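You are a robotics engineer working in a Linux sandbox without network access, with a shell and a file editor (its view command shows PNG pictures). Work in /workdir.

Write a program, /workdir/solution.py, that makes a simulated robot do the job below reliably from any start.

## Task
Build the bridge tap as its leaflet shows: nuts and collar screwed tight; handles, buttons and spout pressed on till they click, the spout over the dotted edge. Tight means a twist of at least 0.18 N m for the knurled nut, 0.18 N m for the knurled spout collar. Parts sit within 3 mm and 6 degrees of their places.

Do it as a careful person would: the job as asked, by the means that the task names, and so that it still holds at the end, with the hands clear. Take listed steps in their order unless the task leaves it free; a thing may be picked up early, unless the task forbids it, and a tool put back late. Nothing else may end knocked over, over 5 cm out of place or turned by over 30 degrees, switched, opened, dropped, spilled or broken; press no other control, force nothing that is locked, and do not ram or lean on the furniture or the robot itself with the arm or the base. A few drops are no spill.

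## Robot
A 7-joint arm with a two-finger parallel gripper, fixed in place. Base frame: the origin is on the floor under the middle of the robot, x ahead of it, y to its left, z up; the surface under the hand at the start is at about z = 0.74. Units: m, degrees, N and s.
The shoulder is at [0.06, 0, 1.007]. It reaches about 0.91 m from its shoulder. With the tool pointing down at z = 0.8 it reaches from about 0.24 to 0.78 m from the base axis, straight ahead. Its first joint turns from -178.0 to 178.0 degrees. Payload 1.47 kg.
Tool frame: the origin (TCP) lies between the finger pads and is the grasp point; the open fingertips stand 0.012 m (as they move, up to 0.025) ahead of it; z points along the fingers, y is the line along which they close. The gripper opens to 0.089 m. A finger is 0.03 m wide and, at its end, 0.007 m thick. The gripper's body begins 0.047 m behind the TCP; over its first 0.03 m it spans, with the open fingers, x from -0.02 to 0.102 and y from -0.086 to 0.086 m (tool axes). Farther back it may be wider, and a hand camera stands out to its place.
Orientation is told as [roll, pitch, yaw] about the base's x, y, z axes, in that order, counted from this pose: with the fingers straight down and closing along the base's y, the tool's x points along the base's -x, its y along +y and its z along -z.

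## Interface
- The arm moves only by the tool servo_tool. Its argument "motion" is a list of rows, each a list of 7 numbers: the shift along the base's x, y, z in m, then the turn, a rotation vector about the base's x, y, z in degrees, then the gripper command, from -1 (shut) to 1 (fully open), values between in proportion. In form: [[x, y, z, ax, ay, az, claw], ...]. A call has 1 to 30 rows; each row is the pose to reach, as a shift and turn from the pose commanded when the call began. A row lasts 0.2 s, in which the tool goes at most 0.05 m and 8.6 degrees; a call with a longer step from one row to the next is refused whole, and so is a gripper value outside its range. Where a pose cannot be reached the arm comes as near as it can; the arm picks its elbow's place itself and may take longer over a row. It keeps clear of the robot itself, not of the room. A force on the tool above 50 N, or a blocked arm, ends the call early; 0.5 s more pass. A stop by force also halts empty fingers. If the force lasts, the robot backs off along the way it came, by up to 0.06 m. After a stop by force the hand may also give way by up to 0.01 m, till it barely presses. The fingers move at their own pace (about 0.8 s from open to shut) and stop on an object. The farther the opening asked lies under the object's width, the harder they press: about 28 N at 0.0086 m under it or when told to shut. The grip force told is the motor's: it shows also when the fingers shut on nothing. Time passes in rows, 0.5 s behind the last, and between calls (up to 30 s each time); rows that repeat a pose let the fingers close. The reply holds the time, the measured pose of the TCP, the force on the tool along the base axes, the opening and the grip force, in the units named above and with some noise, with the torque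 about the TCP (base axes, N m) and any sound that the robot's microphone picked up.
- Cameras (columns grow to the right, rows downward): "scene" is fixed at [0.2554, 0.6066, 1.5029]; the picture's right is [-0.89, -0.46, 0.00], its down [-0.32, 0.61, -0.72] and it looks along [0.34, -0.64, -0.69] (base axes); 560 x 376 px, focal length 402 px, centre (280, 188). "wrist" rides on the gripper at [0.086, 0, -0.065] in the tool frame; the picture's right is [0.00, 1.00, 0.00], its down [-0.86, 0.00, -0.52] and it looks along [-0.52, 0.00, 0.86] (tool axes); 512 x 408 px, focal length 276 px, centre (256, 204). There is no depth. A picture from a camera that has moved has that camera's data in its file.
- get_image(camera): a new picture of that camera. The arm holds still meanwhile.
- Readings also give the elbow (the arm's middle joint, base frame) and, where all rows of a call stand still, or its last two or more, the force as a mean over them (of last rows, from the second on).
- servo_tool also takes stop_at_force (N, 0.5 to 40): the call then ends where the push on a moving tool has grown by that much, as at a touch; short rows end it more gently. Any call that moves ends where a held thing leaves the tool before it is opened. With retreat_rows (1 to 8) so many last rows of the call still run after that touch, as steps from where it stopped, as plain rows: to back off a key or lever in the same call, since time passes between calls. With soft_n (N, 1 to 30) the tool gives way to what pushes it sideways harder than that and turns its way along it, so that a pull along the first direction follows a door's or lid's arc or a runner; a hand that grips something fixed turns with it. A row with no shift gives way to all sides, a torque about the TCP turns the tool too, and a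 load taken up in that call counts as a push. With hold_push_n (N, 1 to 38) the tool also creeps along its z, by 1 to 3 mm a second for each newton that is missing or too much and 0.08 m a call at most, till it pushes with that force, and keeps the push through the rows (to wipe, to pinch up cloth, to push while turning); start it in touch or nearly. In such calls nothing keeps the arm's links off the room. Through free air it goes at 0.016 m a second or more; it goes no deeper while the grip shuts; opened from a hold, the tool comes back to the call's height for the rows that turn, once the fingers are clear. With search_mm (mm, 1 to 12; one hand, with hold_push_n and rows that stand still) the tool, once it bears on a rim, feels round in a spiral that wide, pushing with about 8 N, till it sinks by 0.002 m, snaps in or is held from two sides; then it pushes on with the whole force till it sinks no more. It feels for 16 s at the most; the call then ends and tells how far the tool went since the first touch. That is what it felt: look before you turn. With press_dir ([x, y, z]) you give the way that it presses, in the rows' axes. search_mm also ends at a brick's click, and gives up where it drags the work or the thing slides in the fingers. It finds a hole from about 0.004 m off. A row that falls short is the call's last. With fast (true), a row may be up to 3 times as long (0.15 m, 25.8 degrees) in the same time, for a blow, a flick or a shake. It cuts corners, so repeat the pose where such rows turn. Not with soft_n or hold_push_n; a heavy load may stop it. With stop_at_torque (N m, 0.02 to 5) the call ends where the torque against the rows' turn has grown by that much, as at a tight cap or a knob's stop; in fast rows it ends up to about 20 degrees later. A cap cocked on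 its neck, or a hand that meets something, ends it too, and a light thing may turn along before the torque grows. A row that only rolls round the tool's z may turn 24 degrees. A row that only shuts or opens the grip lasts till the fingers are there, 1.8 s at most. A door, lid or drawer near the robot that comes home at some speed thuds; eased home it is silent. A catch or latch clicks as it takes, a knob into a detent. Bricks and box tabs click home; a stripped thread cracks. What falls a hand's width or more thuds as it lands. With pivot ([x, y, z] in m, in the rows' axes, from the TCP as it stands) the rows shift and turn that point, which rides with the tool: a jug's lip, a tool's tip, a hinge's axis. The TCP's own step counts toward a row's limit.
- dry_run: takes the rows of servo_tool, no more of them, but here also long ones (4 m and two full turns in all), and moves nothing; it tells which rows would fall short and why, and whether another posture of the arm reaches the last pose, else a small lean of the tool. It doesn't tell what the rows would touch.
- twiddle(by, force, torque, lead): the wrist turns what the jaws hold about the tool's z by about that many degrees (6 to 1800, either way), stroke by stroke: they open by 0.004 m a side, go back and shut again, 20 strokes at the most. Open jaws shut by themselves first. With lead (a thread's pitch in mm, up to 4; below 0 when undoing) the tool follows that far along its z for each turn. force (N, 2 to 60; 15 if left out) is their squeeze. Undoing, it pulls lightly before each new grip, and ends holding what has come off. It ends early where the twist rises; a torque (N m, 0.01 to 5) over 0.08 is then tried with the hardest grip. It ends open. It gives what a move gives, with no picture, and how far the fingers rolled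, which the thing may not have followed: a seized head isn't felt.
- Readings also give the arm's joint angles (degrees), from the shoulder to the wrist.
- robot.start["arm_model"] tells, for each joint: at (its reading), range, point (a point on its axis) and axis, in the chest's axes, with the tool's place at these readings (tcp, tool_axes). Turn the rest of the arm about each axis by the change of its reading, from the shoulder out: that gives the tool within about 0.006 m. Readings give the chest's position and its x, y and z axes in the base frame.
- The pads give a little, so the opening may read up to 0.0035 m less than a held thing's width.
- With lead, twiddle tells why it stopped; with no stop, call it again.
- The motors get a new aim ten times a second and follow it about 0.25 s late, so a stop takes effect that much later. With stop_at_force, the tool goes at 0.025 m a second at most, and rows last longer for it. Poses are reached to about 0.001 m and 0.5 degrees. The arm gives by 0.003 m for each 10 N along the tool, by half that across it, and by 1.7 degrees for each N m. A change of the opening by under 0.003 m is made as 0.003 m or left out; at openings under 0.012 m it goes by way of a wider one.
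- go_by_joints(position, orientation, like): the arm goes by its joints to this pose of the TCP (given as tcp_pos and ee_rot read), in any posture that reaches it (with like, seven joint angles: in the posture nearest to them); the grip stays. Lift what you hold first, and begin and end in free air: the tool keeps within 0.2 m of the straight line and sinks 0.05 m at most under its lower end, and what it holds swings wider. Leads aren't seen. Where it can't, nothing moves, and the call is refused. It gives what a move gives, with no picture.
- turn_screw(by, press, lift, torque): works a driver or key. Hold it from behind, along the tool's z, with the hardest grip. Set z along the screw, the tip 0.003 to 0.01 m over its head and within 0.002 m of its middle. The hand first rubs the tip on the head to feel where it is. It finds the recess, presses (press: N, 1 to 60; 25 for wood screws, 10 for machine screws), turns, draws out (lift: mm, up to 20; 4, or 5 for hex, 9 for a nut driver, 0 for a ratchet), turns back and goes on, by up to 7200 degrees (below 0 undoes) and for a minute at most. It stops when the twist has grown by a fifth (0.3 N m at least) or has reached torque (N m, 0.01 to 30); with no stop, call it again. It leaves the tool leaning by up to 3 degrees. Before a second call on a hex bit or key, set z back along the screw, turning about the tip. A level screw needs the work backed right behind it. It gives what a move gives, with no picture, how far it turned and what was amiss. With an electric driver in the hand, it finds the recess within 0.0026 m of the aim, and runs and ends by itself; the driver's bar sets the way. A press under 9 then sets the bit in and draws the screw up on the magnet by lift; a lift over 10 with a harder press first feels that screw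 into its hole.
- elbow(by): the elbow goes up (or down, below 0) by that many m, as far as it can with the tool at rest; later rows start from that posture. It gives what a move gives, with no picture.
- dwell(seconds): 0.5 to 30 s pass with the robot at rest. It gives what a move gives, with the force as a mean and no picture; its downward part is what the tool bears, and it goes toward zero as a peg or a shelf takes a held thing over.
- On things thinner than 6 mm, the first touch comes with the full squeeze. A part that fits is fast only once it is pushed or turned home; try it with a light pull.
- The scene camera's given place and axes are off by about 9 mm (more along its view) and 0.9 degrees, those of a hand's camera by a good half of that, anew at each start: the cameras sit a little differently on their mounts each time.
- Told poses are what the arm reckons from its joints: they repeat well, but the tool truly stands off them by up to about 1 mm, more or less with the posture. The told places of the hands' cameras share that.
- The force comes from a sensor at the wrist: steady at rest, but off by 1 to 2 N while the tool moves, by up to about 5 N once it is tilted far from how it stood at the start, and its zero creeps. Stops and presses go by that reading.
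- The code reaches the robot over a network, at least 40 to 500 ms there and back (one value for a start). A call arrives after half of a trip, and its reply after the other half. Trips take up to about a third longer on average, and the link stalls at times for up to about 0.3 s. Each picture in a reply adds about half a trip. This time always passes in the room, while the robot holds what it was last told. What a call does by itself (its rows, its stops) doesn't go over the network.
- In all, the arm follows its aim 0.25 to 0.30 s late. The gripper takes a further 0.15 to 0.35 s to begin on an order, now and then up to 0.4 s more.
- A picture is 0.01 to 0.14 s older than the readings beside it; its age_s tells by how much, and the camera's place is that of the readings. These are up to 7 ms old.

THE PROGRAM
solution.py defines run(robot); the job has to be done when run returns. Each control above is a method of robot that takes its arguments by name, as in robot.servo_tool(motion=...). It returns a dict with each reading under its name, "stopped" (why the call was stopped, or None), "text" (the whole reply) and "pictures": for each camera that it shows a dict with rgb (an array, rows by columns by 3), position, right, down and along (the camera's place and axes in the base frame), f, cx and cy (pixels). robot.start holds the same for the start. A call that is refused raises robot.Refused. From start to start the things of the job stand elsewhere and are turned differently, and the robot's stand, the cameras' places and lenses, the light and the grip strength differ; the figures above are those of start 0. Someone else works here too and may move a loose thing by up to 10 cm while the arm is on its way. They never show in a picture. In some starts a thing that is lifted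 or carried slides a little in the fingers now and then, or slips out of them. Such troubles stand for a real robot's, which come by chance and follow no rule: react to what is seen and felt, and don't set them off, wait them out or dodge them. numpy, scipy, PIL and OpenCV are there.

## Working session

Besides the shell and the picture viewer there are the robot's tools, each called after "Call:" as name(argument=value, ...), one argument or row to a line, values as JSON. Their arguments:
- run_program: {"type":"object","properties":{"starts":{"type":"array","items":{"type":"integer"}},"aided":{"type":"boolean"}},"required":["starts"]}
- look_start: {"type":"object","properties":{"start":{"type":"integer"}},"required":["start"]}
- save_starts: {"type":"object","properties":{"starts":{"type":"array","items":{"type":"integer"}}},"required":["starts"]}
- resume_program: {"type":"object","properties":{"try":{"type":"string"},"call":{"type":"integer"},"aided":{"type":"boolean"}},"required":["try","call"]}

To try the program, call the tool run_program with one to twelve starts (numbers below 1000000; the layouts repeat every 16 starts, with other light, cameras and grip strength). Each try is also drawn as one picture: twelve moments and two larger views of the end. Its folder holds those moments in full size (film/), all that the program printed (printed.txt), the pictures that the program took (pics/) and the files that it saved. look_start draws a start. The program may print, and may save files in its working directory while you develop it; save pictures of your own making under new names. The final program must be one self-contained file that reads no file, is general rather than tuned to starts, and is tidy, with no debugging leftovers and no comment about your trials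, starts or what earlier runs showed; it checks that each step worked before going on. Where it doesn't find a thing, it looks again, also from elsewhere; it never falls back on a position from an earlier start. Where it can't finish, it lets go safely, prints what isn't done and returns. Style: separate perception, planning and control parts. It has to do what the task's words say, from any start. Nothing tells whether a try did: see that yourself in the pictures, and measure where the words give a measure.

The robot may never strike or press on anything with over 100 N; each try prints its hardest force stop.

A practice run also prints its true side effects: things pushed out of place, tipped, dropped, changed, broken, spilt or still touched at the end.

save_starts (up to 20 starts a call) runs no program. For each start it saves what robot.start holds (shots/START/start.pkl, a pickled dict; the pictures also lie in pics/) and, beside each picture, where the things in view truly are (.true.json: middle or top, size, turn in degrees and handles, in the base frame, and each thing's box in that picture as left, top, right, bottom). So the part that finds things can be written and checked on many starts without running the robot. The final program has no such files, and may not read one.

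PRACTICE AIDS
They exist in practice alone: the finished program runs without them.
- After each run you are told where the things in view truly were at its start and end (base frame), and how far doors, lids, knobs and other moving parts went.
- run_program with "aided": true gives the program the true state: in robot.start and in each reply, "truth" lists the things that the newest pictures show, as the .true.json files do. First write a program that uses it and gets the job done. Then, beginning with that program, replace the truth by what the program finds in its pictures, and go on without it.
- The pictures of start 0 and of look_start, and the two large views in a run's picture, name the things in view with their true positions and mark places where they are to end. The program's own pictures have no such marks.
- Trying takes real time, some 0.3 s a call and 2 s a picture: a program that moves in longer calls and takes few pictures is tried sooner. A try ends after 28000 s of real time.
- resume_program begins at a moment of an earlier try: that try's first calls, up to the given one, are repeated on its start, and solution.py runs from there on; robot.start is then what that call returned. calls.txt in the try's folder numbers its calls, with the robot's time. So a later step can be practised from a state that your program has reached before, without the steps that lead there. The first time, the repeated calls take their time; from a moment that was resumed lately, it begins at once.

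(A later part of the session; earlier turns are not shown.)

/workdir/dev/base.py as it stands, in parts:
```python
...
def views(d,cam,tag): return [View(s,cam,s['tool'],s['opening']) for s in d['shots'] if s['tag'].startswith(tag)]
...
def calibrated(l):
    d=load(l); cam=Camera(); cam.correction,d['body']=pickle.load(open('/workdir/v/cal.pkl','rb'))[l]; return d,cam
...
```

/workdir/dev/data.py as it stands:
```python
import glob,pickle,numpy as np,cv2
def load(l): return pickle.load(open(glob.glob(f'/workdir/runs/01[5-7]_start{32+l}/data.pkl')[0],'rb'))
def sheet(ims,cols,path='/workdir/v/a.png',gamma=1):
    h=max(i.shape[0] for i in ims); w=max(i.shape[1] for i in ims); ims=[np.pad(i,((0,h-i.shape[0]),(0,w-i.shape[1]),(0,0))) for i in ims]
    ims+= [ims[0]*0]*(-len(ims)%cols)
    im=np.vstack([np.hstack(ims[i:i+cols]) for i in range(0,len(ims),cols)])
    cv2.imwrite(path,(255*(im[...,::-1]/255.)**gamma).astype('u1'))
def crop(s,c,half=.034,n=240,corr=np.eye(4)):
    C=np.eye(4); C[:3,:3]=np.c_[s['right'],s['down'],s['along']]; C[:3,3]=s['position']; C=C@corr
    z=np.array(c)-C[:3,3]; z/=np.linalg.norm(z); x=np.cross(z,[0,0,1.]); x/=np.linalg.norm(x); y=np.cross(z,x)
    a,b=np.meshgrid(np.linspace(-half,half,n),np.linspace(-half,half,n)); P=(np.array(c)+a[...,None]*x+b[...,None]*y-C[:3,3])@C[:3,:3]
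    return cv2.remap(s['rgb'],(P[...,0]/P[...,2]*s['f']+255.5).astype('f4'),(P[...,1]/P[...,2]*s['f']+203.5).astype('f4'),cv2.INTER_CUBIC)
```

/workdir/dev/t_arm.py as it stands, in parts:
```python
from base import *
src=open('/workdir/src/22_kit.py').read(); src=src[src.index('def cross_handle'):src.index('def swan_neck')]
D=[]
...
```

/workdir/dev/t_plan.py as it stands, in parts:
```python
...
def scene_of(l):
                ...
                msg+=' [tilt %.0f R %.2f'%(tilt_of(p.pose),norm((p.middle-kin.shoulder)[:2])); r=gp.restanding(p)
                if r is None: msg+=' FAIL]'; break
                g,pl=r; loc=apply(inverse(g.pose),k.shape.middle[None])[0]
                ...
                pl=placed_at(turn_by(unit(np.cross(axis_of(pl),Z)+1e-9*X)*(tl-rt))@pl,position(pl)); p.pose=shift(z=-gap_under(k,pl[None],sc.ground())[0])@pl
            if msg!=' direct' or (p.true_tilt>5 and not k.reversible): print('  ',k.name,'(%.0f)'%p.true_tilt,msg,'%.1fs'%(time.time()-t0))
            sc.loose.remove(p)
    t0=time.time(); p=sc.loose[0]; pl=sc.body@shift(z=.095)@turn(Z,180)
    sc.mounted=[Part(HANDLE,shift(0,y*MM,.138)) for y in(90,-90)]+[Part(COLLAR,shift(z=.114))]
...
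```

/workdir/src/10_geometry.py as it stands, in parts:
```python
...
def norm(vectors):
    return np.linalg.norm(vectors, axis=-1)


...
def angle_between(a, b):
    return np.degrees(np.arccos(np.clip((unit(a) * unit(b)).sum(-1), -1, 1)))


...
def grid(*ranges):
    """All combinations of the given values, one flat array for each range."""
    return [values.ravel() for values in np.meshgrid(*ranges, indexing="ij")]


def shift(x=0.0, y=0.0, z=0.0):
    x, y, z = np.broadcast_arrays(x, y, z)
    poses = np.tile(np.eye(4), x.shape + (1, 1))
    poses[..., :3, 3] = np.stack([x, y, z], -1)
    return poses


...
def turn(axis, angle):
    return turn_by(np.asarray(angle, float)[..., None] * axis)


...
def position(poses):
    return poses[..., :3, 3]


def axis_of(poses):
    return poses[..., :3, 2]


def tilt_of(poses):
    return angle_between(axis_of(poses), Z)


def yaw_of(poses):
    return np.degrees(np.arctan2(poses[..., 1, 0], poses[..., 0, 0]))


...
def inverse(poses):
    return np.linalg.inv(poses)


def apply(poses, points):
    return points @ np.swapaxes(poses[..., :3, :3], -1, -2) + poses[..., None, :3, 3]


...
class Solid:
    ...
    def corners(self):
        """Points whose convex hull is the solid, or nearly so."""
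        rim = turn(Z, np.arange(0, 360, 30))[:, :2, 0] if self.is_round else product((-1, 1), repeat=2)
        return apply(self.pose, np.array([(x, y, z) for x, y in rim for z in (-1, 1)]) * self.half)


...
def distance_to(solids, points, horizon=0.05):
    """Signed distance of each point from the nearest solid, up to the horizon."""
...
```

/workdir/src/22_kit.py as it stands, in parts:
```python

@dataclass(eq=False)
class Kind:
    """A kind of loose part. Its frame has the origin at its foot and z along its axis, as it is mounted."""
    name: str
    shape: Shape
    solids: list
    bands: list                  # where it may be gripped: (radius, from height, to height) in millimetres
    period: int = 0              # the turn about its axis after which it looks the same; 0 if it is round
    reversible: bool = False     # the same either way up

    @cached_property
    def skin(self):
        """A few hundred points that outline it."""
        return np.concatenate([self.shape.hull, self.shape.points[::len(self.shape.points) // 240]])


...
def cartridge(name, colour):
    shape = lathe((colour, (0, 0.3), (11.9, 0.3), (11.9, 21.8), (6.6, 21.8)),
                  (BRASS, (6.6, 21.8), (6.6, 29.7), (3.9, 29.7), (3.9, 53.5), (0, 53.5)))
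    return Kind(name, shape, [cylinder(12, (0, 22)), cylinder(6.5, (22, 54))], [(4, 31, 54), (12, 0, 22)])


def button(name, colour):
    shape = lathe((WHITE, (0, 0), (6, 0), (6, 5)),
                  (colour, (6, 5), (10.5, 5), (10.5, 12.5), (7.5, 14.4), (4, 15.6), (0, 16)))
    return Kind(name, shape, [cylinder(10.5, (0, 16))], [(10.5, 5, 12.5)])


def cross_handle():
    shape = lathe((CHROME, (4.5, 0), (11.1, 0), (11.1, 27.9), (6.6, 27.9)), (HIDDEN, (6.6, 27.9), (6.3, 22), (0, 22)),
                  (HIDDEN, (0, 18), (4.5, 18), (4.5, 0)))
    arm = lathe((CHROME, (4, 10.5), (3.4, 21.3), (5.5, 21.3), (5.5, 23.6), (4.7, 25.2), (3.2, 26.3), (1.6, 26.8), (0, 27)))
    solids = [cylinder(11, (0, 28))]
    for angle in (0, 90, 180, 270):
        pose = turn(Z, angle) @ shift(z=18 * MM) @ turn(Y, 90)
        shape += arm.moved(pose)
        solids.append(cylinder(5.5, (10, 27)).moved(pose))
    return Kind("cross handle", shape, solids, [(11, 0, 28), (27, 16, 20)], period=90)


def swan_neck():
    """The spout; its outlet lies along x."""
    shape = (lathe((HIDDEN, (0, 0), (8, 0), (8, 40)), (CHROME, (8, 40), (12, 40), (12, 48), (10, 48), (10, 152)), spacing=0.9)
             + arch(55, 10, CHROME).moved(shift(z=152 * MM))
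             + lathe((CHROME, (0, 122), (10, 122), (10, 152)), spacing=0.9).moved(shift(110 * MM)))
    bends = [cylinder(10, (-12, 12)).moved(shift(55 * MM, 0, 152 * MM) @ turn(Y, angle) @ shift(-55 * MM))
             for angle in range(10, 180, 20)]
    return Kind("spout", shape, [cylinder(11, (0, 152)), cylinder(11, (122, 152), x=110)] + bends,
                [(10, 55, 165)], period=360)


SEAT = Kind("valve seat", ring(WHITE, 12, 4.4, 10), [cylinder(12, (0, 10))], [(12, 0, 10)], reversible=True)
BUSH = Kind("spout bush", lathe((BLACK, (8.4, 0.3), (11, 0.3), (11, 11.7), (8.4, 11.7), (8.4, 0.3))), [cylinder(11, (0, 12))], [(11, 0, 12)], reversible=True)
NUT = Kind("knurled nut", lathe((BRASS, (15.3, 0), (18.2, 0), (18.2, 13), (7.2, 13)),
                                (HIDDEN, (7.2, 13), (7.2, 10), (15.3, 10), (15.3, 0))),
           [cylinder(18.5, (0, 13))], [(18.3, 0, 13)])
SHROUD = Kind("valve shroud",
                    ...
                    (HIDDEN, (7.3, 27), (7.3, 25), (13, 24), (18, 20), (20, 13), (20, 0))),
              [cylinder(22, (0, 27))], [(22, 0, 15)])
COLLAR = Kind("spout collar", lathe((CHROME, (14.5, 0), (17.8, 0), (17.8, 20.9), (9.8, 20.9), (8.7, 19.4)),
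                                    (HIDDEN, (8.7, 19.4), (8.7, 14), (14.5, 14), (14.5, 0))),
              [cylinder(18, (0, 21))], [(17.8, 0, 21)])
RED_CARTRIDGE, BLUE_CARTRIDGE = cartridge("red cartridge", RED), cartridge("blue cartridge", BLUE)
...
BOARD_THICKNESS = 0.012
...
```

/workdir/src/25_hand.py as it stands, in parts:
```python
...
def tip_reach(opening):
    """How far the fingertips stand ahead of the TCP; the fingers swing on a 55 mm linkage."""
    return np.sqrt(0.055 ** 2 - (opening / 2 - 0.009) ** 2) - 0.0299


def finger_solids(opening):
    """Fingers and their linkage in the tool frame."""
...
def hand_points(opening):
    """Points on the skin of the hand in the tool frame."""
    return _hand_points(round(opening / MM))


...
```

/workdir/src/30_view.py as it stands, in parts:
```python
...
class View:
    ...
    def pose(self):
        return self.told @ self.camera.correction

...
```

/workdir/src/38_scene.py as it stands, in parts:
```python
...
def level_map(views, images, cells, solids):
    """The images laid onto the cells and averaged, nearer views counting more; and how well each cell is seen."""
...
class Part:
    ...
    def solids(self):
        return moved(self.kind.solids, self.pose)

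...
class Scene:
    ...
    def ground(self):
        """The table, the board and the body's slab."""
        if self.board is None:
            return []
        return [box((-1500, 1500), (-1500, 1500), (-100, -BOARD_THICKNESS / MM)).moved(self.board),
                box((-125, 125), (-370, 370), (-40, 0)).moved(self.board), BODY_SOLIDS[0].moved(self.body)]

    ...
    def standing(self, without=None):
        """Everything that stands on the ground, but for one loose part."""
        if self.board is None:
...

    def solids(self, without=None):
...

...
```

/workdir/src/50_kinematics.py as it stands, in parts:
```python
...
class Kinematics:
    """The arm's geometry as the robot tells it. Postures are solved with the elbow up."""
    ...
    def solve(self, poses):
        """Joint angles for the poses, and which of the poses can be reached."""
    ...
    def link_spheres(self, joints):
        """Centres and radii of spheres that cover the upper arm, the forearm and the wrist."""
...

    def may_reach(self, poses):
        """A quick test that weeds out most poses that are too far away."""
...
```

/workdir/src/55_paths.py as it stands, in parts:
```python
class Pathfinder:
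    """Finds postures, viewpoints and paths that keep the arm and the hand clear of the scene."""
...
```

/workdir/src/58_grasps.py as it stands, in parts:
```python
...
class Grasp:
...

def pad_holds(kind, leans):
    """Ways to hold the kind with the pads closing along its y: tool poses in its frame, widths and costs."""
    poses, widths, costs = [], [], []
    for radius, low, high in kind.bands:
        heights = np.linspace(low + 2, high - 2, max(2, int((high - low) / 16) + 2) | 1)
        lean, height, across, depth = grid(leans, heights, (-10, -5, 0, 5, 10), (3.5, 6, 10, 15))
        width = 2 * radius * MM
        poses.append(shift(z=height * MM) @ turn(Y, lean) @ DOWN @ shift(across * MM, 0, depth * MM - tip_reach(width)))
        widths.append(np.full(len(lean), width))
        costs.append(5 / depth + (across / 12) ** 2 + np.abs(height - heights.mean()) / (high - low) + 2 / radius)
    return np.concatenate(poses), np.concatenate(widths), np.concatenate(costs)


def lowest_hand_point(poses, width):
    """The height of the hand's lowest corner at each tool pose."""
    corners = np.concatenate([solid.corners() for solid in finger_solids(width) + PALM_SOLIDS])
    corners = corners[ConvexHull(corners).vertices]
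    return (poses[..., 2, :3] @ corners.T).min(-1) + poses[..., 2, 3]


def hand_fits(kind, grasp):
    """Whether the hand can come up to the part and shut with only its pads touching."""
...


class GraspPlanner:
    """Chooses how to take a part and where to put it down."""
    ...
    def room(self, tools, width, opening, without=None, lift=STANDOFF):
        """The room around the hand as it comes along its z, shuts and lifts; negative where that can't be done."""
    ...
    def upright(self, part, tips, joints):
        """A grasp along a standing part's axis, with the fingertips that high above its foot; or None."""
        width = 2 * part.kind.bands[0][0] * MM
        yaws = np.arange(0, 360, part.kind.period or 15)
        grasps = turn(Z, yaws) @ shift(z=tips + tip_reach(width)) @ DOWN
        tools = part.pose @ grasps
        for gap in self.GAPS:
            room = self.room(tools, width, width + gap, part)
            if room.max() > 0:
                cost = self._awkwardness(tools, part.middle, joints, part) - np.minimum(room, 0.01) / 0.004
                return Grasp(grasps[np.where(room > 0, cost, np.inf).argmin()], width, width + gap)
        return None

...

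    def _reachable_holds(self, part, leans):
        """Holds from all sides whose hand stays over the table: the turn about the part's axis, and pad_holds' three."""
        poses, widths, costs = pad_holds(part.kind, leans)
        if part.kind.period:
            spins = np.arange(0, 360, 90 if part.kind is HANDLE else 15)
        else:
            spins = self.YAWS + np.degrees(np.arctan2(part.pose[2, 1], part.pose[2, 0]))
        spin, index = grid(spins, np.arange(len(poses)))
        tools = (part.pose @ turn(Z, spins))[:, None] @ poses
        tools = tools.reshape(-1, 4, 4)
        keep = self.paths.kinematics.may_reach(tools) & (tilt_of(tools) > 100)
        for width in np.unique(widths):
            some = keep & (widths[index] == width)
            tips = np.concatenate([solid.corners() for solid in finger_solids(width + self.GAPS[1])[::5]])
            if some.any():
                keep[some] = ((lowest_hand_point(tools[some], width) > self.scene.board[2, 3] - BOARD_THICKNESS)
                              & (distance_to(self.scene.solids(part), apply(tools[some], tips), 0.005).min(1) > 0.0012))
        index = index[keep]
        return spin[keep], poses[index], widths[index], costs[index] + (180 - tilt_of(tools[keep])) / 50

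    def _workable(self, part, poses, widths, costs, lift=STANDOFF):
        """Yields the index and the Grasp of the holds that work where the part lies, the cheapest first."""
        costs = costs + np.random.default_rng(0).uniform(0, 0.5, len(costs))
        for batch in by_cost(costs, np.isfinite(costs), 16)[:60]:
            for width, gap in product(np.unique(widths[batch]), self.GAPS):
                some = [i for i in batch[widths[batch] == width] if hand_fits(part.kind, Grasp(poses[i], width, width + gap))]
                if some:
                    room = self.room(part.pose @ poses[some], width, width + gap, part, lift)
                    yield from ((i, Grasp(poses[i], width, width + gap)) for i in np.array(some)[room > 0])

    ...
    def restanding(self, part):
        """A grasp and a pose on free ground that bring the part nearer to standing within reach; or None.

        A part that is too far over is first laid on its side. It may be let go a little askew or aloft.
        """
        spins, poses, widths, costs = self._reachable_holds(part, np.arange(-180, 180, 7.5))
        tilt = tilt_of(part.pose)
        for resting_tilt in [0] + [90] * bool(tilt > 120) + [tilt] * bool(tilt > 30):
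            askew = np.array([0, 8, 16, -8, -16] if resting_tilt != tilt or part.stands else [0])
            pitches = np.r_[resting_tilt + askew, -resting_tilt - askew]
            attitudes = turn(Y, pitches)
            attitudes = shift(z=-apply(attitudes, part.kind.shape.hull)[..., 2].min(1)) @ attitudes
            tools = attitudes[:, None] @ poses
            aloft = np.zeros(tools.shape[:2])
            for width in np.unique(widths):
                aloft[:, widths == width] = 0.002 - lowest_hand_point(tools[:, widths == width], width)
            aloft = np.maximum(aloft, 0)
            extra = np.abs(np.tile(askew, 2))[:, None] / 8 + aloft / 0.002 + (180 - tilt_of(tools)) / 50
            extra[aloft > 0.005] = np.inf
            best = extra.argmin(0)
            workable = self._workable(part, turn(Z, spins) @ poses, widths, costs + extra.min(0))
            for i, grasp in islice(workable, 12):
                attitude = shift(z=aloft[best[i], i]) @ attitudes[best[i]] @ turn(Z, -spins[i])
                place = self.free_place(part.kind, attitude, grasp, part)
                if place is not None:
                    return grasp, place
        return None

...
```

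View /workdir/v/a.png

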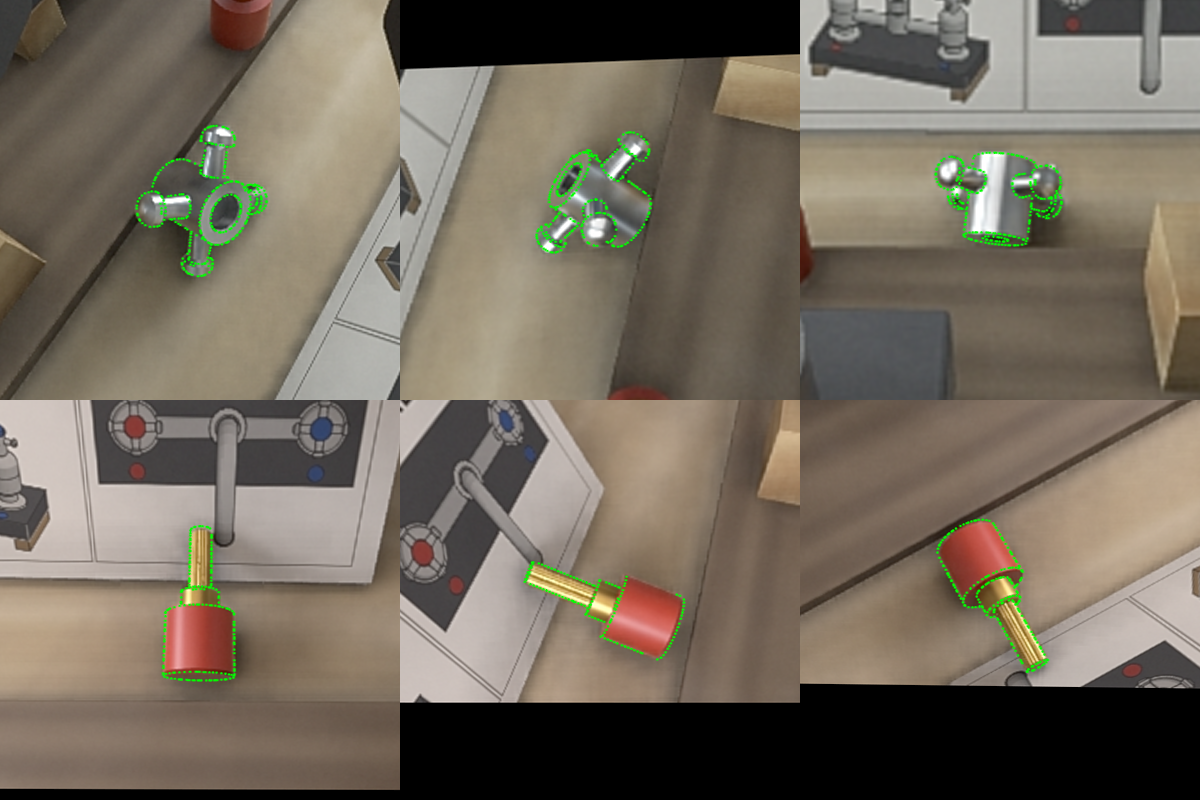

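```bash
cd /workdir; python3 - <<'E'
p='/workdir/src/22_kit.py'; s=open(p).read()
s=s.replace('''@dataclass(eq=False)
class Kind:''','''@dataclass
class Band:
    """Where a part may be gripped: a stretch along its z, in millimetres."""
    radius: float
    low: float
    high: float
    spins: tuple = tuple(range(0, 360, 15))      # the turns about z at which the pads may close along y
    offset: float = 0.0                          # of the pads' touch along x


@dataclass(eq=False)
class Kind:''')
s=s.replace("    bands: list                  # where it may be gripped: (radius, from height, to height) in millimetres\n","    bands: list                  # the first is the one by which it is mounted\n")
s=s.replace("[(4, 31, 54), (12, 0, 22)]","[Band(4, 31, 54), Band(12, 0, 22)]").replace("[(10.5, 5, 12.5)]","[Band(10.5, 5, 12.5)]")
s=s.replace('''    return Kind("cross handle", shape, solids, [(11, 0, 28), (27, 16, 20)], period=90)''','''    square, diagonal = (0, 90, 180, 270), (45, 135, 225, 315)
    return Kind("cross handle", shape, solids,
                [Band(11.1, 22, 28, square), Band(27, 16, 20, square), Band(21.1, 16, 20, diagonal, 14.5)], period=90)''')
for a in("(10, 55, 165)","(12, 0, 10)","(11, 0, 12)","(18.3, 0, 13)","(22, 0, 15)","(17.8, 0, 21)"): s=s.replace("["+a+"]","[Band"+a+"]")
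open(p,'w').write(s)

p='/workdir/src/58_grasps.py'; s=open(p).read()
a=s.index('def pad_holds'); b=s.index('def lowest_hand_point')
s=s[:a]+'''def pad_holds(band, leans):
    """Ways to hold a band with the pads closing along its y: tool poses in the part's frame, and their costs."""
    heights = np.linspace(band.low + 2, band.high - 2, int((band.high - band.low) / 8 + 1.5) | 1)
    lean, height, across, depth = grid(leans, heights, (-10, -5, 0, 5, 10), (3.5, 6, 10, 15))
    poses = (shift(band.offset * MM, 0, height * MM) @ turn(Y, lean) @ DOWN
             @ shift(across * MM, 0, depth * MM - tip_reach(band.width)))
    return poses, 5 / depth + (across / 12) ** 2 + np.abs(height - heights.mean()) / (band.high - band.low) + 2 / band.radius


'''+s[b:]
a=s.index('    def _reachable_holds'); b=s.index('    def _workable')
s=s[:a]+'''    def _likely_holds(self, part, leans):
        """The pad holds, from all sides, that pass some quick tests: their spins, unspun poses, widths and costs."""
        found = []
        level_spin = 0 if part.kind.period else np.degrees(np.arctan2(part.pose[2, 1], part.pose[2, 0]))
        for band in part.kind.bands:
            poses, costs = pad_holds(band, leans)
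            spins, index = grid(np.add(band.spins, level_spin), np.arange(len(poses)))
            tools = (part.pose @ turn(Z, np.add(band.spins, level_spin))[:, None] @ poses).reshape(-1, 4, 4)
            keep = (self.paths.kinematics.may_reach(tools)
                    & (lowest_hand_point(tools, band.width) > self.scene.board[2, 3] - BOARD_THICKNESS))
            if keep.any():
                tips = np.concatenate([solid.corners() for solid in finger_solids(band.width + self.GAPS[1])[::5]])
                keep[keep] = distance_to(self.scene.solids(part), apply(tools[keep], tips), 0.005).min(1) > 0.0012
            index = index[keep]
            found.append((spins[keep], poses[index], np.full(len(index), band.width), costs[index] + lean_of(tools[keep]) / 50))
        return [np.concatenate(column) for column in zip(*found)]

'''+s[b:]
s=s.replace('_reachable_holds','_likely_holds').replace('width = 2 * part.kind.bands[0][0] * MM','width = part.kind.bands[0].width').replace('(180 - tilt_of(tools)) / 50','lean_of(tools) / 50')
s=s.replace('''        tilt = tilt_of(part.pose)
        for resting_tilt in [0] + [90] * bool(tilt > 120) + [tilt] * bool(tilt > 30):
            askew = np.array([0, 8, 16, -8, -16] if resting_tilt != tilt or part.stands else [0])
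''','''        askew = np.array([0, 8, 16, -8, -16])
        for resting_tilt in np.arange(0, tilt_of(part.pose) + 45, 90):
''')
open(p,'w').write(s)
p='/workdir/src/22_kit.py'; s=open(p).read()
s=s.replace('''    offset: float = 0.0                          # of the pads' touch along x
''','''    offset: float = 0.0                          # of the pads' touch along x

    @property
    def width(self):
        return 2 * self.radius * MM
''')
open(p,'w').write(s)
p='/workdir/src/10_geometry.py'; s=open(p).read()
s=s.replace('''def yaw_of(''','''def lean_of(tools):
    return angle_between(axis_of(tools), -Z)


def yaw_of(''')
open(p,'w').write(s)
E
cd dev; (OMP_NUM_THREADS=1 python3 t_plan.py 12 13 14 15 0 > /tmp/b.txt 2>&1 ) & cd /workdir/dev; OMP_NUM_THREADS=1 python3 t_plan.py 4 8 9 10 11 | cut -c1-230; wait; cut -c1-230 /tmp/b.txt
```

```text
layout 4
   red cartridge (0)  [tilt 0 R 0.73 w24 gap14 pick 7 place 7 ->0 aloft -0 mid(1,22)] direct 0.7s
   valve shroud (0)  [tilt 0 R 0.65 w44 gap14 pick 8 place 8 ->0 aloft -0 mid(-0,6)] direct 1.1s
   cross handle (56)  [tilt 55 R 0.78 FAIL] 3.1s
   blue button (180)  [tilt 179 R 0.61 w21 gap14 pick 59 place 14 ->106 aloft 0 mid(-11,3)] [tilt 90 R 0.52 w21 gap14 pick 67 place 6 ->16 aloft -0 mid(-9,4)] direct 0.5s
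   spout (array([0.   , 0.005, 0.101]), array([ 0.   ,  0.5  , -0.866]), array([0.   , 0.866, 0.5  ])) 0.7s
layout 8
   valve seat (0)  [tilt 0 R 0.74 w24 gap14 pick 8 place 7 ->0 aloft -0 mid(-0,1)] direct 0.2s
   red cartridge (0)  [tilt 0 R 0.64 w24 gap14 pick 8 place 8 ->0 aloft -0 mid(-1,21)] direct 1.5s
   valve shroud (20)  [tilt 22 R 0.77 FAIL] 3.7s
   spout collar (0)  [tilt 0 R 0.72 w36 gap14 pick 0 place 0 ->0 aloft -0 mid(-5,6)] direct 0.4s
   spout None 2.1s
layout 9
   valve shroud (22)  [tilt 21 R 0.50 w44 gap14 pick 21 place 0 ->0 aloft -0 mid(-0,10)] direct 0.5s
   red button (50)  [tilt 53 R 0.50 w21 gap14 pick 53 place 0 ->0 aloft -0 mid(-10,5)] direct 0.3s
   spout bush (180)  [tilt 0 R 0.75 w22 gap14 pick 8 place 8 ->0 aloft -0 mid(1,-0)] direct 0.3s
   spout None 2.1s
layout 10
   valve seat (0)  [tilt 0 R 0.56 w24 gap14 pick 0 place 0 ->0 aloft -0 mid(5,3)] direct 0.5s
   blue cartridge (90)  [tilt 91 R 0.72 w8 gap14 pick 7 place 82 ->16 aloft -0 mid(-25,9)] direct 0.3s
   knurled nut (33)  [tilt 33 R 0.69 w37 gap14 pick 3 place 22 ->8 aloft -0 mid(-2,2)] direct 0.3s
   knurled nut (0)  [tilt 0 R 0.86 FAIL] 0.5s
   valve shroud (0)  [tilt 0 R 0.74 w44 gap14 pick 7 place 7 ->0 aloft -0 mid(0,6)] direct 0.2s
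   cross handle (0)  [tilt 0 R 0.72 w42 gap14 pick 0 place 0 ->0 aloft -0 mid(10,11)] direct 0.4s
   red button (0)  [tilt 0 R 0.72 FAIL] 4.9s
   spout (array([ 0.   , -0.   ,  0.146]), array([ 0., -0., -1.]), array([-0.966,  0.259, -0.   ])) 1.5s
layout 11
   knurled nut (30)  [tilt 30 R 0.75 w37 gap14 pick 11 place 37 ->0 aloft -0 mid(-13,2)] direct 0.3s
   valve shroud (0)  [tilt 0 R 0.63 w44 gap14 pick 0 place 0 ->0 aloft -0 mid(-0,10)] direct 0.4s
   valve shroud (0)  [tilt 0 R 0.81 w44 gap14 pick 23 place 22 ->0 aloft 0 mid(0,6)] direct 0.3s
   blue button (50)  [tilt 51 R 0.47 w21 gap14 pick 6 place 45 ->0 aloft -0 mid(-12,4)] direct 0.2s
   spout collar (29)  [tilt 29 R 0.49 w36 gap14 pick 23 place 8 ->0 aloft -0 mid(1,6)] direct 0.3s
   spout (array([0.001, 0.005, 0.101]), array([ 0.129,  0.483, -0.866]), array([0.224, 0.837, 0.5  ])) 0.2s
layout 12
   valve seat (0)  [tilt 0 R 0.74 w24 gap8 pick 8 place 8 ->0 aloft -0 mid(0,1)] direct 0.3s
   knurled nut (29)  [tilt 30 R 0.49 w37 gap14 pick 22 place 8 ->0 aloft -0 mid(1,2)] direct 0.3s
   valve shroud (0)  [tilt 0 R 0.81 FAIL] 2.3s
   spout (array([0.   , 0.005, 0.101]), array([ 0.   ,  0.5  , -0.866]), array([0.   , 0.866, 0.5  ])) 1.7s
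layout 13
   knurled nut (30)  [tilt 31 R 0.45 w37 gap14 pick 31 place 0 ->0 aloft -0 mid(0,2)] direct 0.3s
   valve shroud (0)  [tilt 0 R 0.75 w44 gap14 pick 15 place 15 ->0 aloft -0 mid(-0,6)] direct 0.6s
   spout (array([0.   , 0.005, 0.101]), array([ 0.   ,  0.5  , -0.866]), array([0.   , 0.866, 0.5  ])) 0.4s
layout 14
   knurled nut (40)  [tilt 40 R 0.58 w37 gap14 pick 32 place 8 ->0 aloft -0 mid(1,2)] direct 0.2s
   valve shroud (30)  [tilt 29 R 0.73 w44 gap14 pick 16 place 45 ->0 aloft 0 mid(-5,6)] direct 0.4s
   cross handle (0)  [tilt 0 R 0.80 FAIL] 4.9s
   spout (array([0.001, 0.005, 0.117]), array([ 0.129,  0.483, -0.866]), array([-0.224, -0.837, -0.5  ])) 2.2s
layout 15
   red cartridge (0)  [tilt 0 R 0.75 FAIL] 5.6s
   valve shroud (31)  [tilt 31 R 0.45 w44 gap14 pick 31 place 0 ->0 aloft -0 mid(-0,10)] direct 0.3s
   red button (0)  [tilt 0 R 0.68 FAIL] 5.1s
   blue button (180)  [tilt 179 R 0.52 w21 gap14 pick 59 place 14 ->106 aloft 0 mid(-11,3)] [tilt 90 R 0.52 w21 gap14 pick 67 place 6 ->16 aloft -0 mid(-9,4)] direct 0.5s
   spout bush (50)  [tilt 51 R 0.77 w22 gap14 pick 16 place 59 ->8 aloft 0 mid(-14,8)] direct 0.2s
   spout None 2.1s
layout 0
   red cartridge (75)  [tilt 74 R 0.76 w24 gap14 pick 16 place 0 ->90 aloft -0 mid(16,6)] [tilt 90 R 0.54 w8 gap14 pick 15 place 75 ->0 aloft -0 mid(-20,1)] direct 0.8s
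   blue cartridge (90)  [tilt 89 R 0.64 w8 gap14 pick 14 place 75 ->0 aloft -0 mid(-20,1)] direct 0.3s
   cross handle (0)  [tilt 0 R 0.69 w54 gap14 pick 8 place 8 ->0 aloft -0 mid(1,6)] direct 1.0s
   red button (0)  [tilt 0 R 0.73 w21 gap14 pick 8 place 7 ->0 aloft -0 mid(-0,4)] direct 0.3s
   spout (array([0.001, 0.005, 0.101]), array([ 0.129,  0.483, -0.866]), array([0.224, 0.837, 0.5  ])) 1.2s
```

```bash
cd /workdir/dev; cat > t_x.py <<'E'
from t_plan import *
ims=[]
for l,k,R in((4,HANDLE,.78),(8,SHROUD,.77),(10,NUT,.86),(10,RED_BUTTON,.72),(12,SHROUD,.81),(14,HANDLE,.8),(15,RED_CARTRIDGE,.75),(15,RED_BUTTON,.68)):
    d,sc=scene_of(l); kin=Kinematics(d['start']); gp=GraspPlanner(Pathfinder(kin,sc))
    p=min([p for p in sc.loose if p.kind is k],key=lambda p:abs(norm((p.middle-kin.shoulder)[:2])-R))
    sc.loose=[q for q in sc.loose if q.kind is SPOUT or SMALL_KINDS.index(q.kind)>=SMALL_KINDS.index(k)]
    im=np.zeros((380,380,3),'u1')+40; f=lambda P:np.round(190-(P-p.middle)[...,1::-1]*600).astype('i4')
    for s in sc.ground()[1:]+sc.standing(): cv2.polylines(im,[cv2.convexHull(f(s.corners()))],True,(255,255,255) if s.corners()[:,2].max()>.85 else (120,200,120))
    cv2.line(im,(190,190),tuple(f(kin.shoulder).tolist()),(255,0,0)); ims.append(im)
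    sp,po,w,c=gp._likely_holds(p,np.arange(-180,180,7.5)); G=turn(Z,sp)@po; n=len(G); I=np.random.default_rng(0).permutation(n)[:500]
    ok=[i for i in I if hand_fits(k,Grasp(G[i],w[i],w[i]+.008))]; T=p.pose@G[ok]
    if not ok: print(l,k.name,n,'none fits'); continue
    J,re=kin.solve(T); ce,ra=kin.link_spheres(J); lk=(distance_to(sc.solids(p),ce,.1)-ra).min(1)>.006
    hd=np.array([distance_to(sc.standing(p),apply(t,hand_points(w[i]+.008))).min()>.002 for t,i in zip(T,ok)])
    rm=np.array([gp.room(t[None],w[i],w[i]+.008,p)[0] if a else -1 for t,i,a in zip(T,ok,re&lk&hd)])
    print(l,k.name,position(inverse(sc.board)@p.pose),'n',n,'fits',len(ok),'reach',re.sum(),'links',(re&lk).sum(),'hand',hd.sum(),'all',(re&lk&hd).sum(),'room',(rm>0).sum(),lean_of(T[rm>0]).round()[:6],c[ok][rm>0].round(1)[:6],np.sort(c)[[0,min(n-1,900)]])
sheet(ims,4)
E
OMP_NUM_THREADS=1 python3 t_x.py
```

```text
4 cross handle [ 0.131 -0.139 -0.003] n 508 fits 405 reach 393 links 178 hand 0 all 0 room 0 [] [] [0.685 3.909]
8 valve shroud [ 0.136 -0.276 -0.005] n 575 fits 500 reach 456 links 66 hand 0 all 0 room 0 [] [] [1.066 3.948]
10 knurled nut [-0.11  -0.346 -0.   ] n 85 fits 85 reach 62 links 0 hand 31 all 0 room 0 [] [] [2.7   3.928]
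10 red button [ 0.048 -0.318  0.   ] n 1219 fits 500 reach 397 links 7 hand 0 all 0 room 0 [] [] [1.024 2.776]
12 valve shroud [ 0.168 -0.255 -0.012] n 373 fits 373 reach 310 links 11 hand 0 all 0 room 0 [] [] [1.741 3.781]
14 cross handle [ 0.156 -0.262 -0.012] n 1012 fits 240 reach 216 links 23 hand 0 all 0 room 0 [] [] [0.964 2.891]
15 red cartridge [ 0.148 -0.242 -0.012] n 16122 fits 303 reach 268 links 40 hand 0 all 0 room 0 [] [] [0.983 1.633]
15 red button [ 0.045 -0.323  0.   ] n 1935 fits 500 reach 460 links 108 hand 21 all 21 room 12 [52. 37. 30. 60. 60. 60.] [3.6 3.3 2.6 3.2 3.5 3.5] [1.024 2.026]
```

View /workdir/v/a.png

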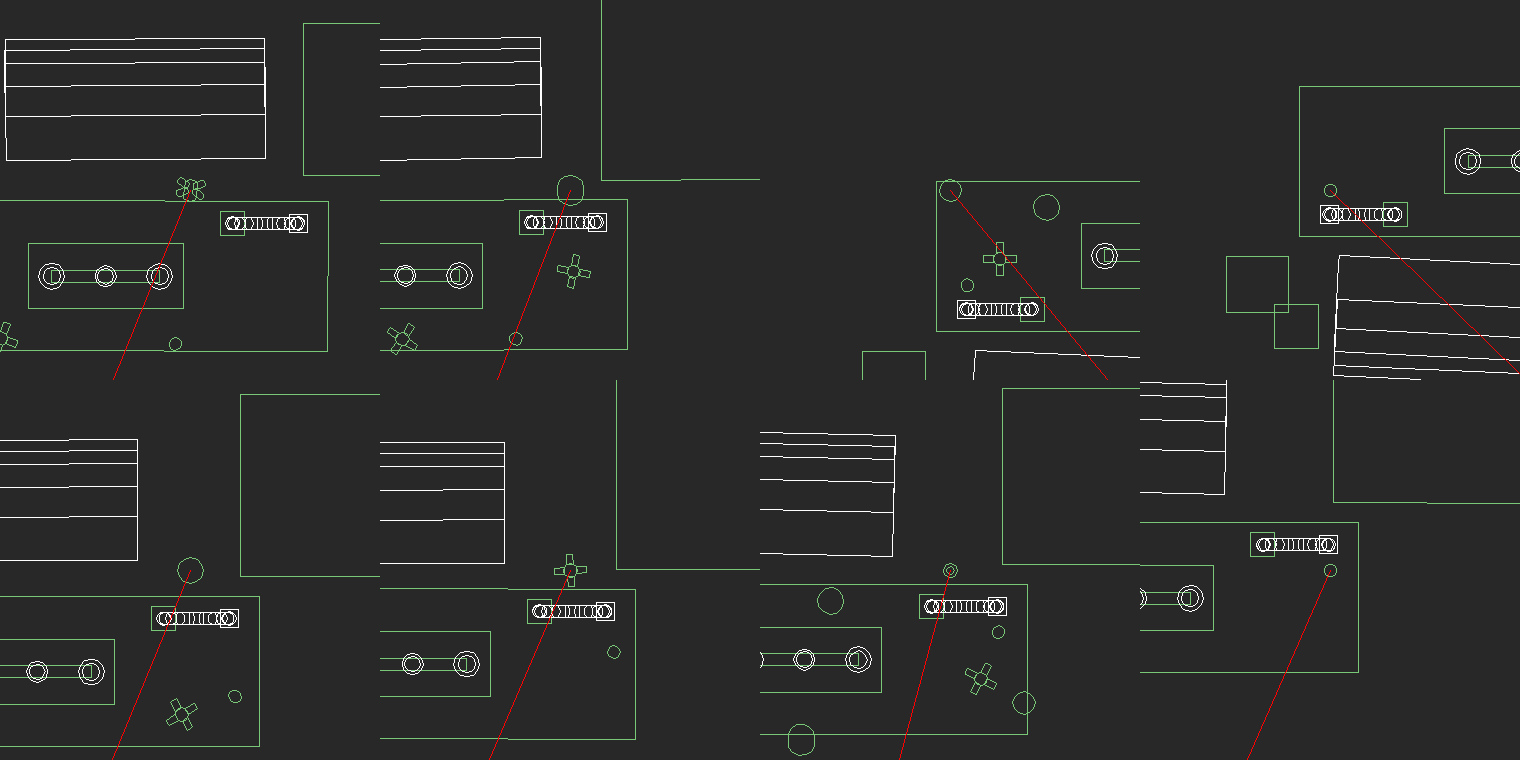

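```bash
cd /workdir; python3 - <<'E'
p='/workdir/src/58_grasps.py'; s=open(p).read()
s=s.replace('''            if keep.any():
                tips = np.concatenate([solid.corners() for solid in finger_solids(band.width + self.GAPS[1])[::5]])
                keep[keep] = distance_to(self.scene.solids(part), apply(tools[keep], tips), 0.005).min(1) > 0.0012
''','''            opening = band.width + self.GAPS[1]
            tips = np.concatenate([solid.corners() for solid in finger_solids(opening)[::5]])
            for points in (tips, hand_points(opening)[::-40], hand_points(opening)[::9]):
                if keep.any():
                    keep[keep] = distance_to(self.scene.solids(part), apply(tools[keep], points), 0.005).min(1) > 0.0012
''')
open(p,'w').write(s)
p='/workdir/dev/t_plan.py'; s=open(p).read()
s=s.replace("                if r is None: msg+=' FAIL]'; break","                if r is None and sc.loose[0].kind is SPOUT and sc.loose[0].pose[2,3]>0: msg+=' SPOUT AWAY'; sc.loose[0].pose=shift(z=-2)@sc.loose[0].pose; r=gp.restanding(p)\n                if r is None: msg+=' FAIL]'; break")
s=s.replace("t0=time.time(); p=sc.loose[0];","t0=time.time(); p=sc.loose[0]; p.pose=sc.board@SPOUT_ON_STAND;").replace("if msg!=' direct' or (p.true_tilt>5 and not k.reversible):","if 'AWAY' in msg or 'FAIL' in msg or time.time()-t0>3:")
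open(p,'w').write(s)
E
cd dev; cat > t_x.py <<'E'
from base import *
ims=[]
for l in (0,5,7,10,11,15):
    d,cam=calibrated(l); V=views(d,cam,('high','mid')); x,y=np.meshgrid(np.arange(1.15,.05,-.003),np.arange(.8,-1.,-.003),indexing='ij'); cells=np.stack([x,y,0*x+.74],-1)
    ims.append((np.dstack([level_map(V,[v.rgb[...,c] for v in V],cells,[])[0] for c in range(3)])*255).astype('u1'))
sheet(ims,2,gamma=.8)
E
(OMP_NUM_THREADS=1 python3 t_plan.py 12 14 15 9 > /tmp/b.txt 2>&1 ) & cd /workdir/dev; OMP_NUM_THREADS=1 python3 t_plan.py 4 8 10 | cut -c1-230;python3 t_x.py; wait; cut -c1-230 /tmp/b.txt
```

```text
layout 4
   red cartridge (0)  [tilt 0 R 0.73 w24 gap14 pick 7 place 7 ->0 aloft -0 mid(1,21)] direct 3.2s
   cross handle (56)  [tilt 55 R 0.78 SPOUT AWAY w42 gap14 pick 20 place 67 ->8 aloft -0 mid(-10,-0)] direct 1.9s
   spout (array([0.001, 0.005, 0.117]), array([ 0.129,  0.483, -0.866]), array([-0.224, -0.837, -0.5  ])) 2.3s
layout 8
   red cartridge (0)  [tilt 0 R 0.64 w24 gap14 pick 8 place 8 ->0 aloft -0 mid(-1,21)] direct 5.2s
   valve shroud (20)  [tilt 22 R 0.77 SPOUT AWAY w44 gap14 pick 39 place 52 ->0 aloft -0 mid(-5,4)] direct 0.3s
   spout (array([0.   , 0.005, 0.101]), array([ 0.   ,  0.5  , -0.866]), array([0.   , 0.866, 0.5  ])) 4.4s
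layout 10
   knurled nut (0)  [tilt 0 R 0.86 SPOUT AWAY FAIL] 0.8s
   red button (0)  [tilt 0 R 0.72 FAIL] 0.7s
   spout (array([0.   , 0.   , 0.153]), array([ 0.,  0., -1.]), array([-1.,  0., -0.])) 5.3s
layout 12
   valve shroud (0)  [tilt 0 R 0.81 SPOUT AWAY w44 gap14 pick 22 place 22 ->0 aloft 0 mid(0,6)] direct 0.4s
   spout (array([0.002, 0.004, 0.117]), array([ 0.25 ,  0.433, -0.866]), array([-0.433, -0.75 , -0.5  ])) 4.5s
layout 14
   cross handle (0)  [tilt 0 R 0.80 SPOUT AWAY FAIL] 1.3s
   spout (array([0.001, 0.005, 0.109]), array([ 0.129,  0.483, -0.866]), array([0.224, 0.837, 0.5  ])) 4.0s
layout 15
   red cartridge (0)  [tilt 0 R 0.75 SPOUT AWAY w8 gap14 pick 8 place 7 ->0 aloft -0 mid(3,-5)] direct 7.4s
   spout None 5.1s
layout 9
   spout None 4.5s
```

View /workdir/v/a.png

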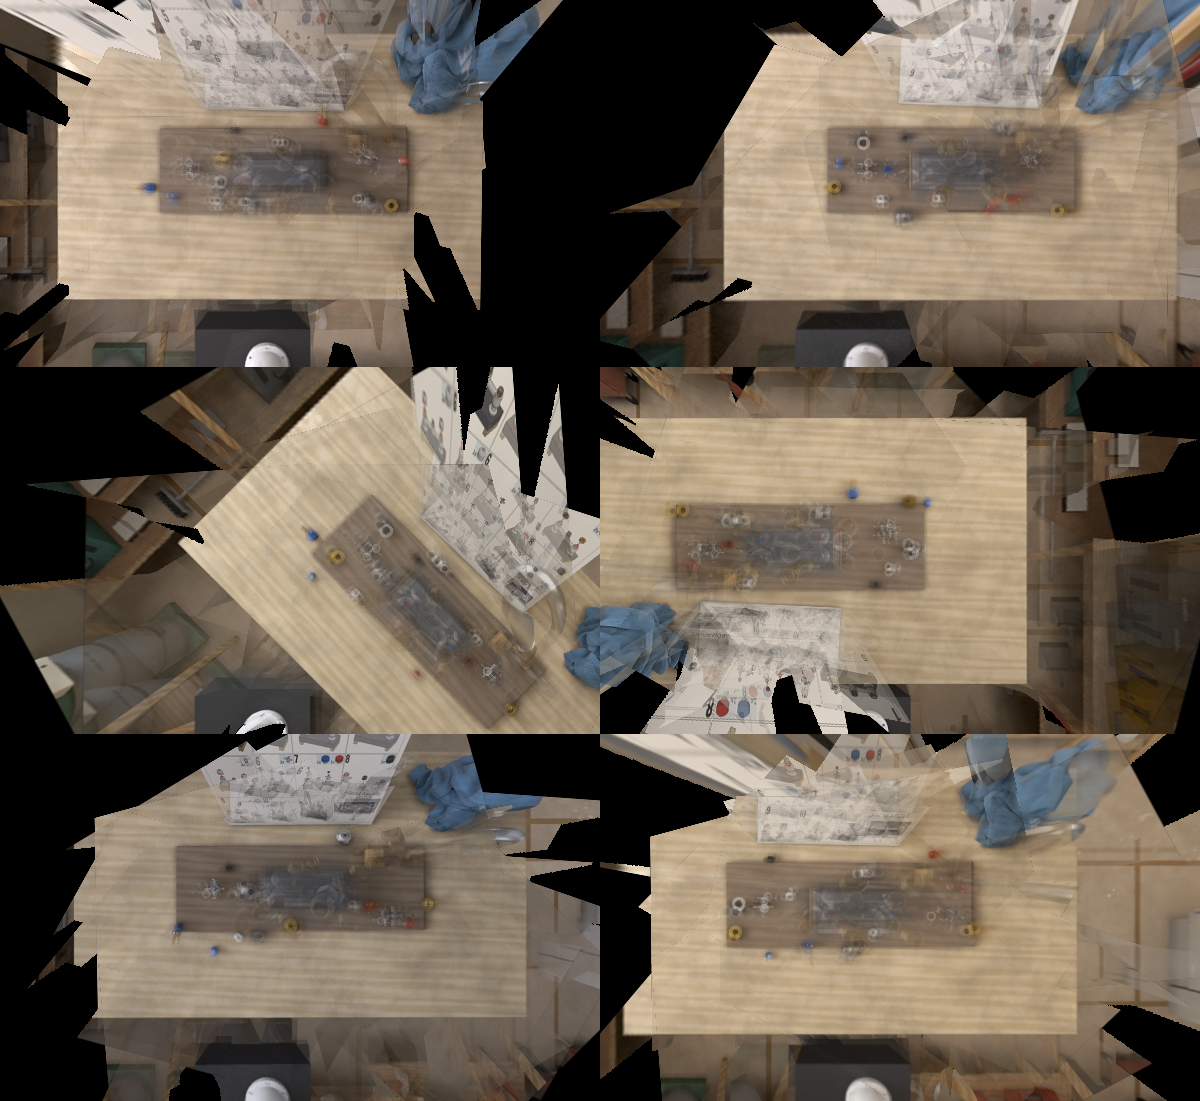

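```bash
cd /workdir/dev; cat > t_x.py <<'E'
from t_plan import *
def why(gp,T,w,p,lift=.05):
    sc=gp.scene; kin=gp.paths.kinematics; out=[]; ok=np.ones(len(T),bool)
    for nm,P in(('at',T),('back',T@shift(z=-.05)),('lift',shift(z=lift)@T)):
        J,re=kin.solve(P); ce,ra=kin.link_spheres(J); lk=(distance_to(sc.solids(p),ce,.1)-ra).min(1)>.006
        hd=np.array([distance_to(sc.standing(p),apply(t,hand_points(x+.008))).min()>.002 for t,x in zip(P,w)])
        out.append('%s: reach %d links %d hand %d'%(nm,(ok&re).sum(),(ok&re&lk).sum(),(ok&re&lk&hd).sum())); ok&=re&lk&hd
    return out,lean_of(T[ok])[:8].round()
for l,k,R in((10,NUT,.86),(10,RED_BUTTON,.72),(14,HANDLE,.8)):
    d,sc=scene_of(l); kin=Kinematics(d['start']); gp=GraspPlanner(Pathfinder(kin,sc))
    p=min([p for p in sc.loose if p.kind is k],key=lambda p:abs(norm((p.middle-kin.shoulder)[:2])-R))
    sc.loose=[q for q in sc.loose[1:] if SMALL_KINDS.index(q.kind)>=SMALL_KINDS.index(k)]
    sp,po,w,c=gp._likely_holds(p,np.arange(-180,180,7.5)); G=turn(Z,sp)@po; n=len(G); I=np.random.default_rng(0).permutation(n)[:500]
    ok=[i for i in I if hand_fits(k,Grasp(G[i],w[i],w[i]+.008))]; T=p.pose@G[ok]
    print(l,k.name,n,len(ok),why(gp,T,w[ok],p) if ok else '',lean_of(T).round()[:10])
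for l in(9,15):
    d,sc=scene_of(l); kin=Kinematics(d['start']); gp=GraspPlanner(Pathfinder(kin,sc)); p=sc.loose[0]; sc.loose=[p];k=SPOUT
    sc.mounted=[Part(HANDLE,shift(0,y*MM,.138)) for y in(90,-90)]+[Part(COLLAR,shift(z=.114))]; pl=sc.body@shift(z=.095)@turn(Z,180)
    sp,po,w,c=gp._likely_holds(p,np.arange(-75,76,15)); G=turn(Z,sp)@po; n=len(G); I=np.random.default_rng(0).permutation(n)[:900]
    ok=[i for i in I if hand_fits(k,Grasp(G[i],w[i],w[i]+.008))]; r1=gp.room(p.pose@G[ok],.02,.028,p,.06)>0; r2=gp.room(pl@G[ok],.02,.028,p,.06)>.003
    print(l,n,len(ok),r1.sum(),r2.sum(),(r1&r2).sum(),np.sort(c[ok][r1&r2])[:5],np.sort(c)[900],lean_of(G[ok][r1&r2]).round()[:20])
E
OMP_NUM_THREADS=1 python3 t_x.py
```

```text
10 knurled nut 69 69 (['at: reach 57 links 0 hand 0', 'back: reach 0 links 0 hand 0', 'lift: reach 0 links 0 hand 0'], array([], dtype=float64)) [45. 60. 60. 68. 45. 60. 68. 60. 38. 53.]
10 red button 146 146 (['at: reach 85 links 16 hand 0', 'back: reach 0 links 0 hand 0', 'lift: reach 0 links 0 hand 0'], array([], dtype=float64)) [15. 15.  7.  7. 15. 15.  0.  0.  0.  0.]
14 cross handle 316 159 (['at: reach 129 links 21 hand 3', 'back: reach 3 links 3 hand 3', 'lift: reach 3 links 3 hand 3'], array([30., 30., 30.])) [30. 23. 23. 30. 45. 23. 23. 23. 30. 23.]
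9 37197 259 171 54 42 [1.202 1.542 1.749 1.774 1.911] 0.9424434805799684 [60. 75. 60. 45. 45. 45. 30. 45. 30. 60. 75. 60. 45. 60. 45. 60. 45. 30. 45. 60.]
15 39341 253 164 53 46 [1.3   1.34  1.64  1.738 1.813] 0.9134412552515379 [45. 60. 45. 60. 45. 60. 45. 75. 60. 60. 60. 60. 60. 45. 75. 45. 30. 75. 60. 60.]
```

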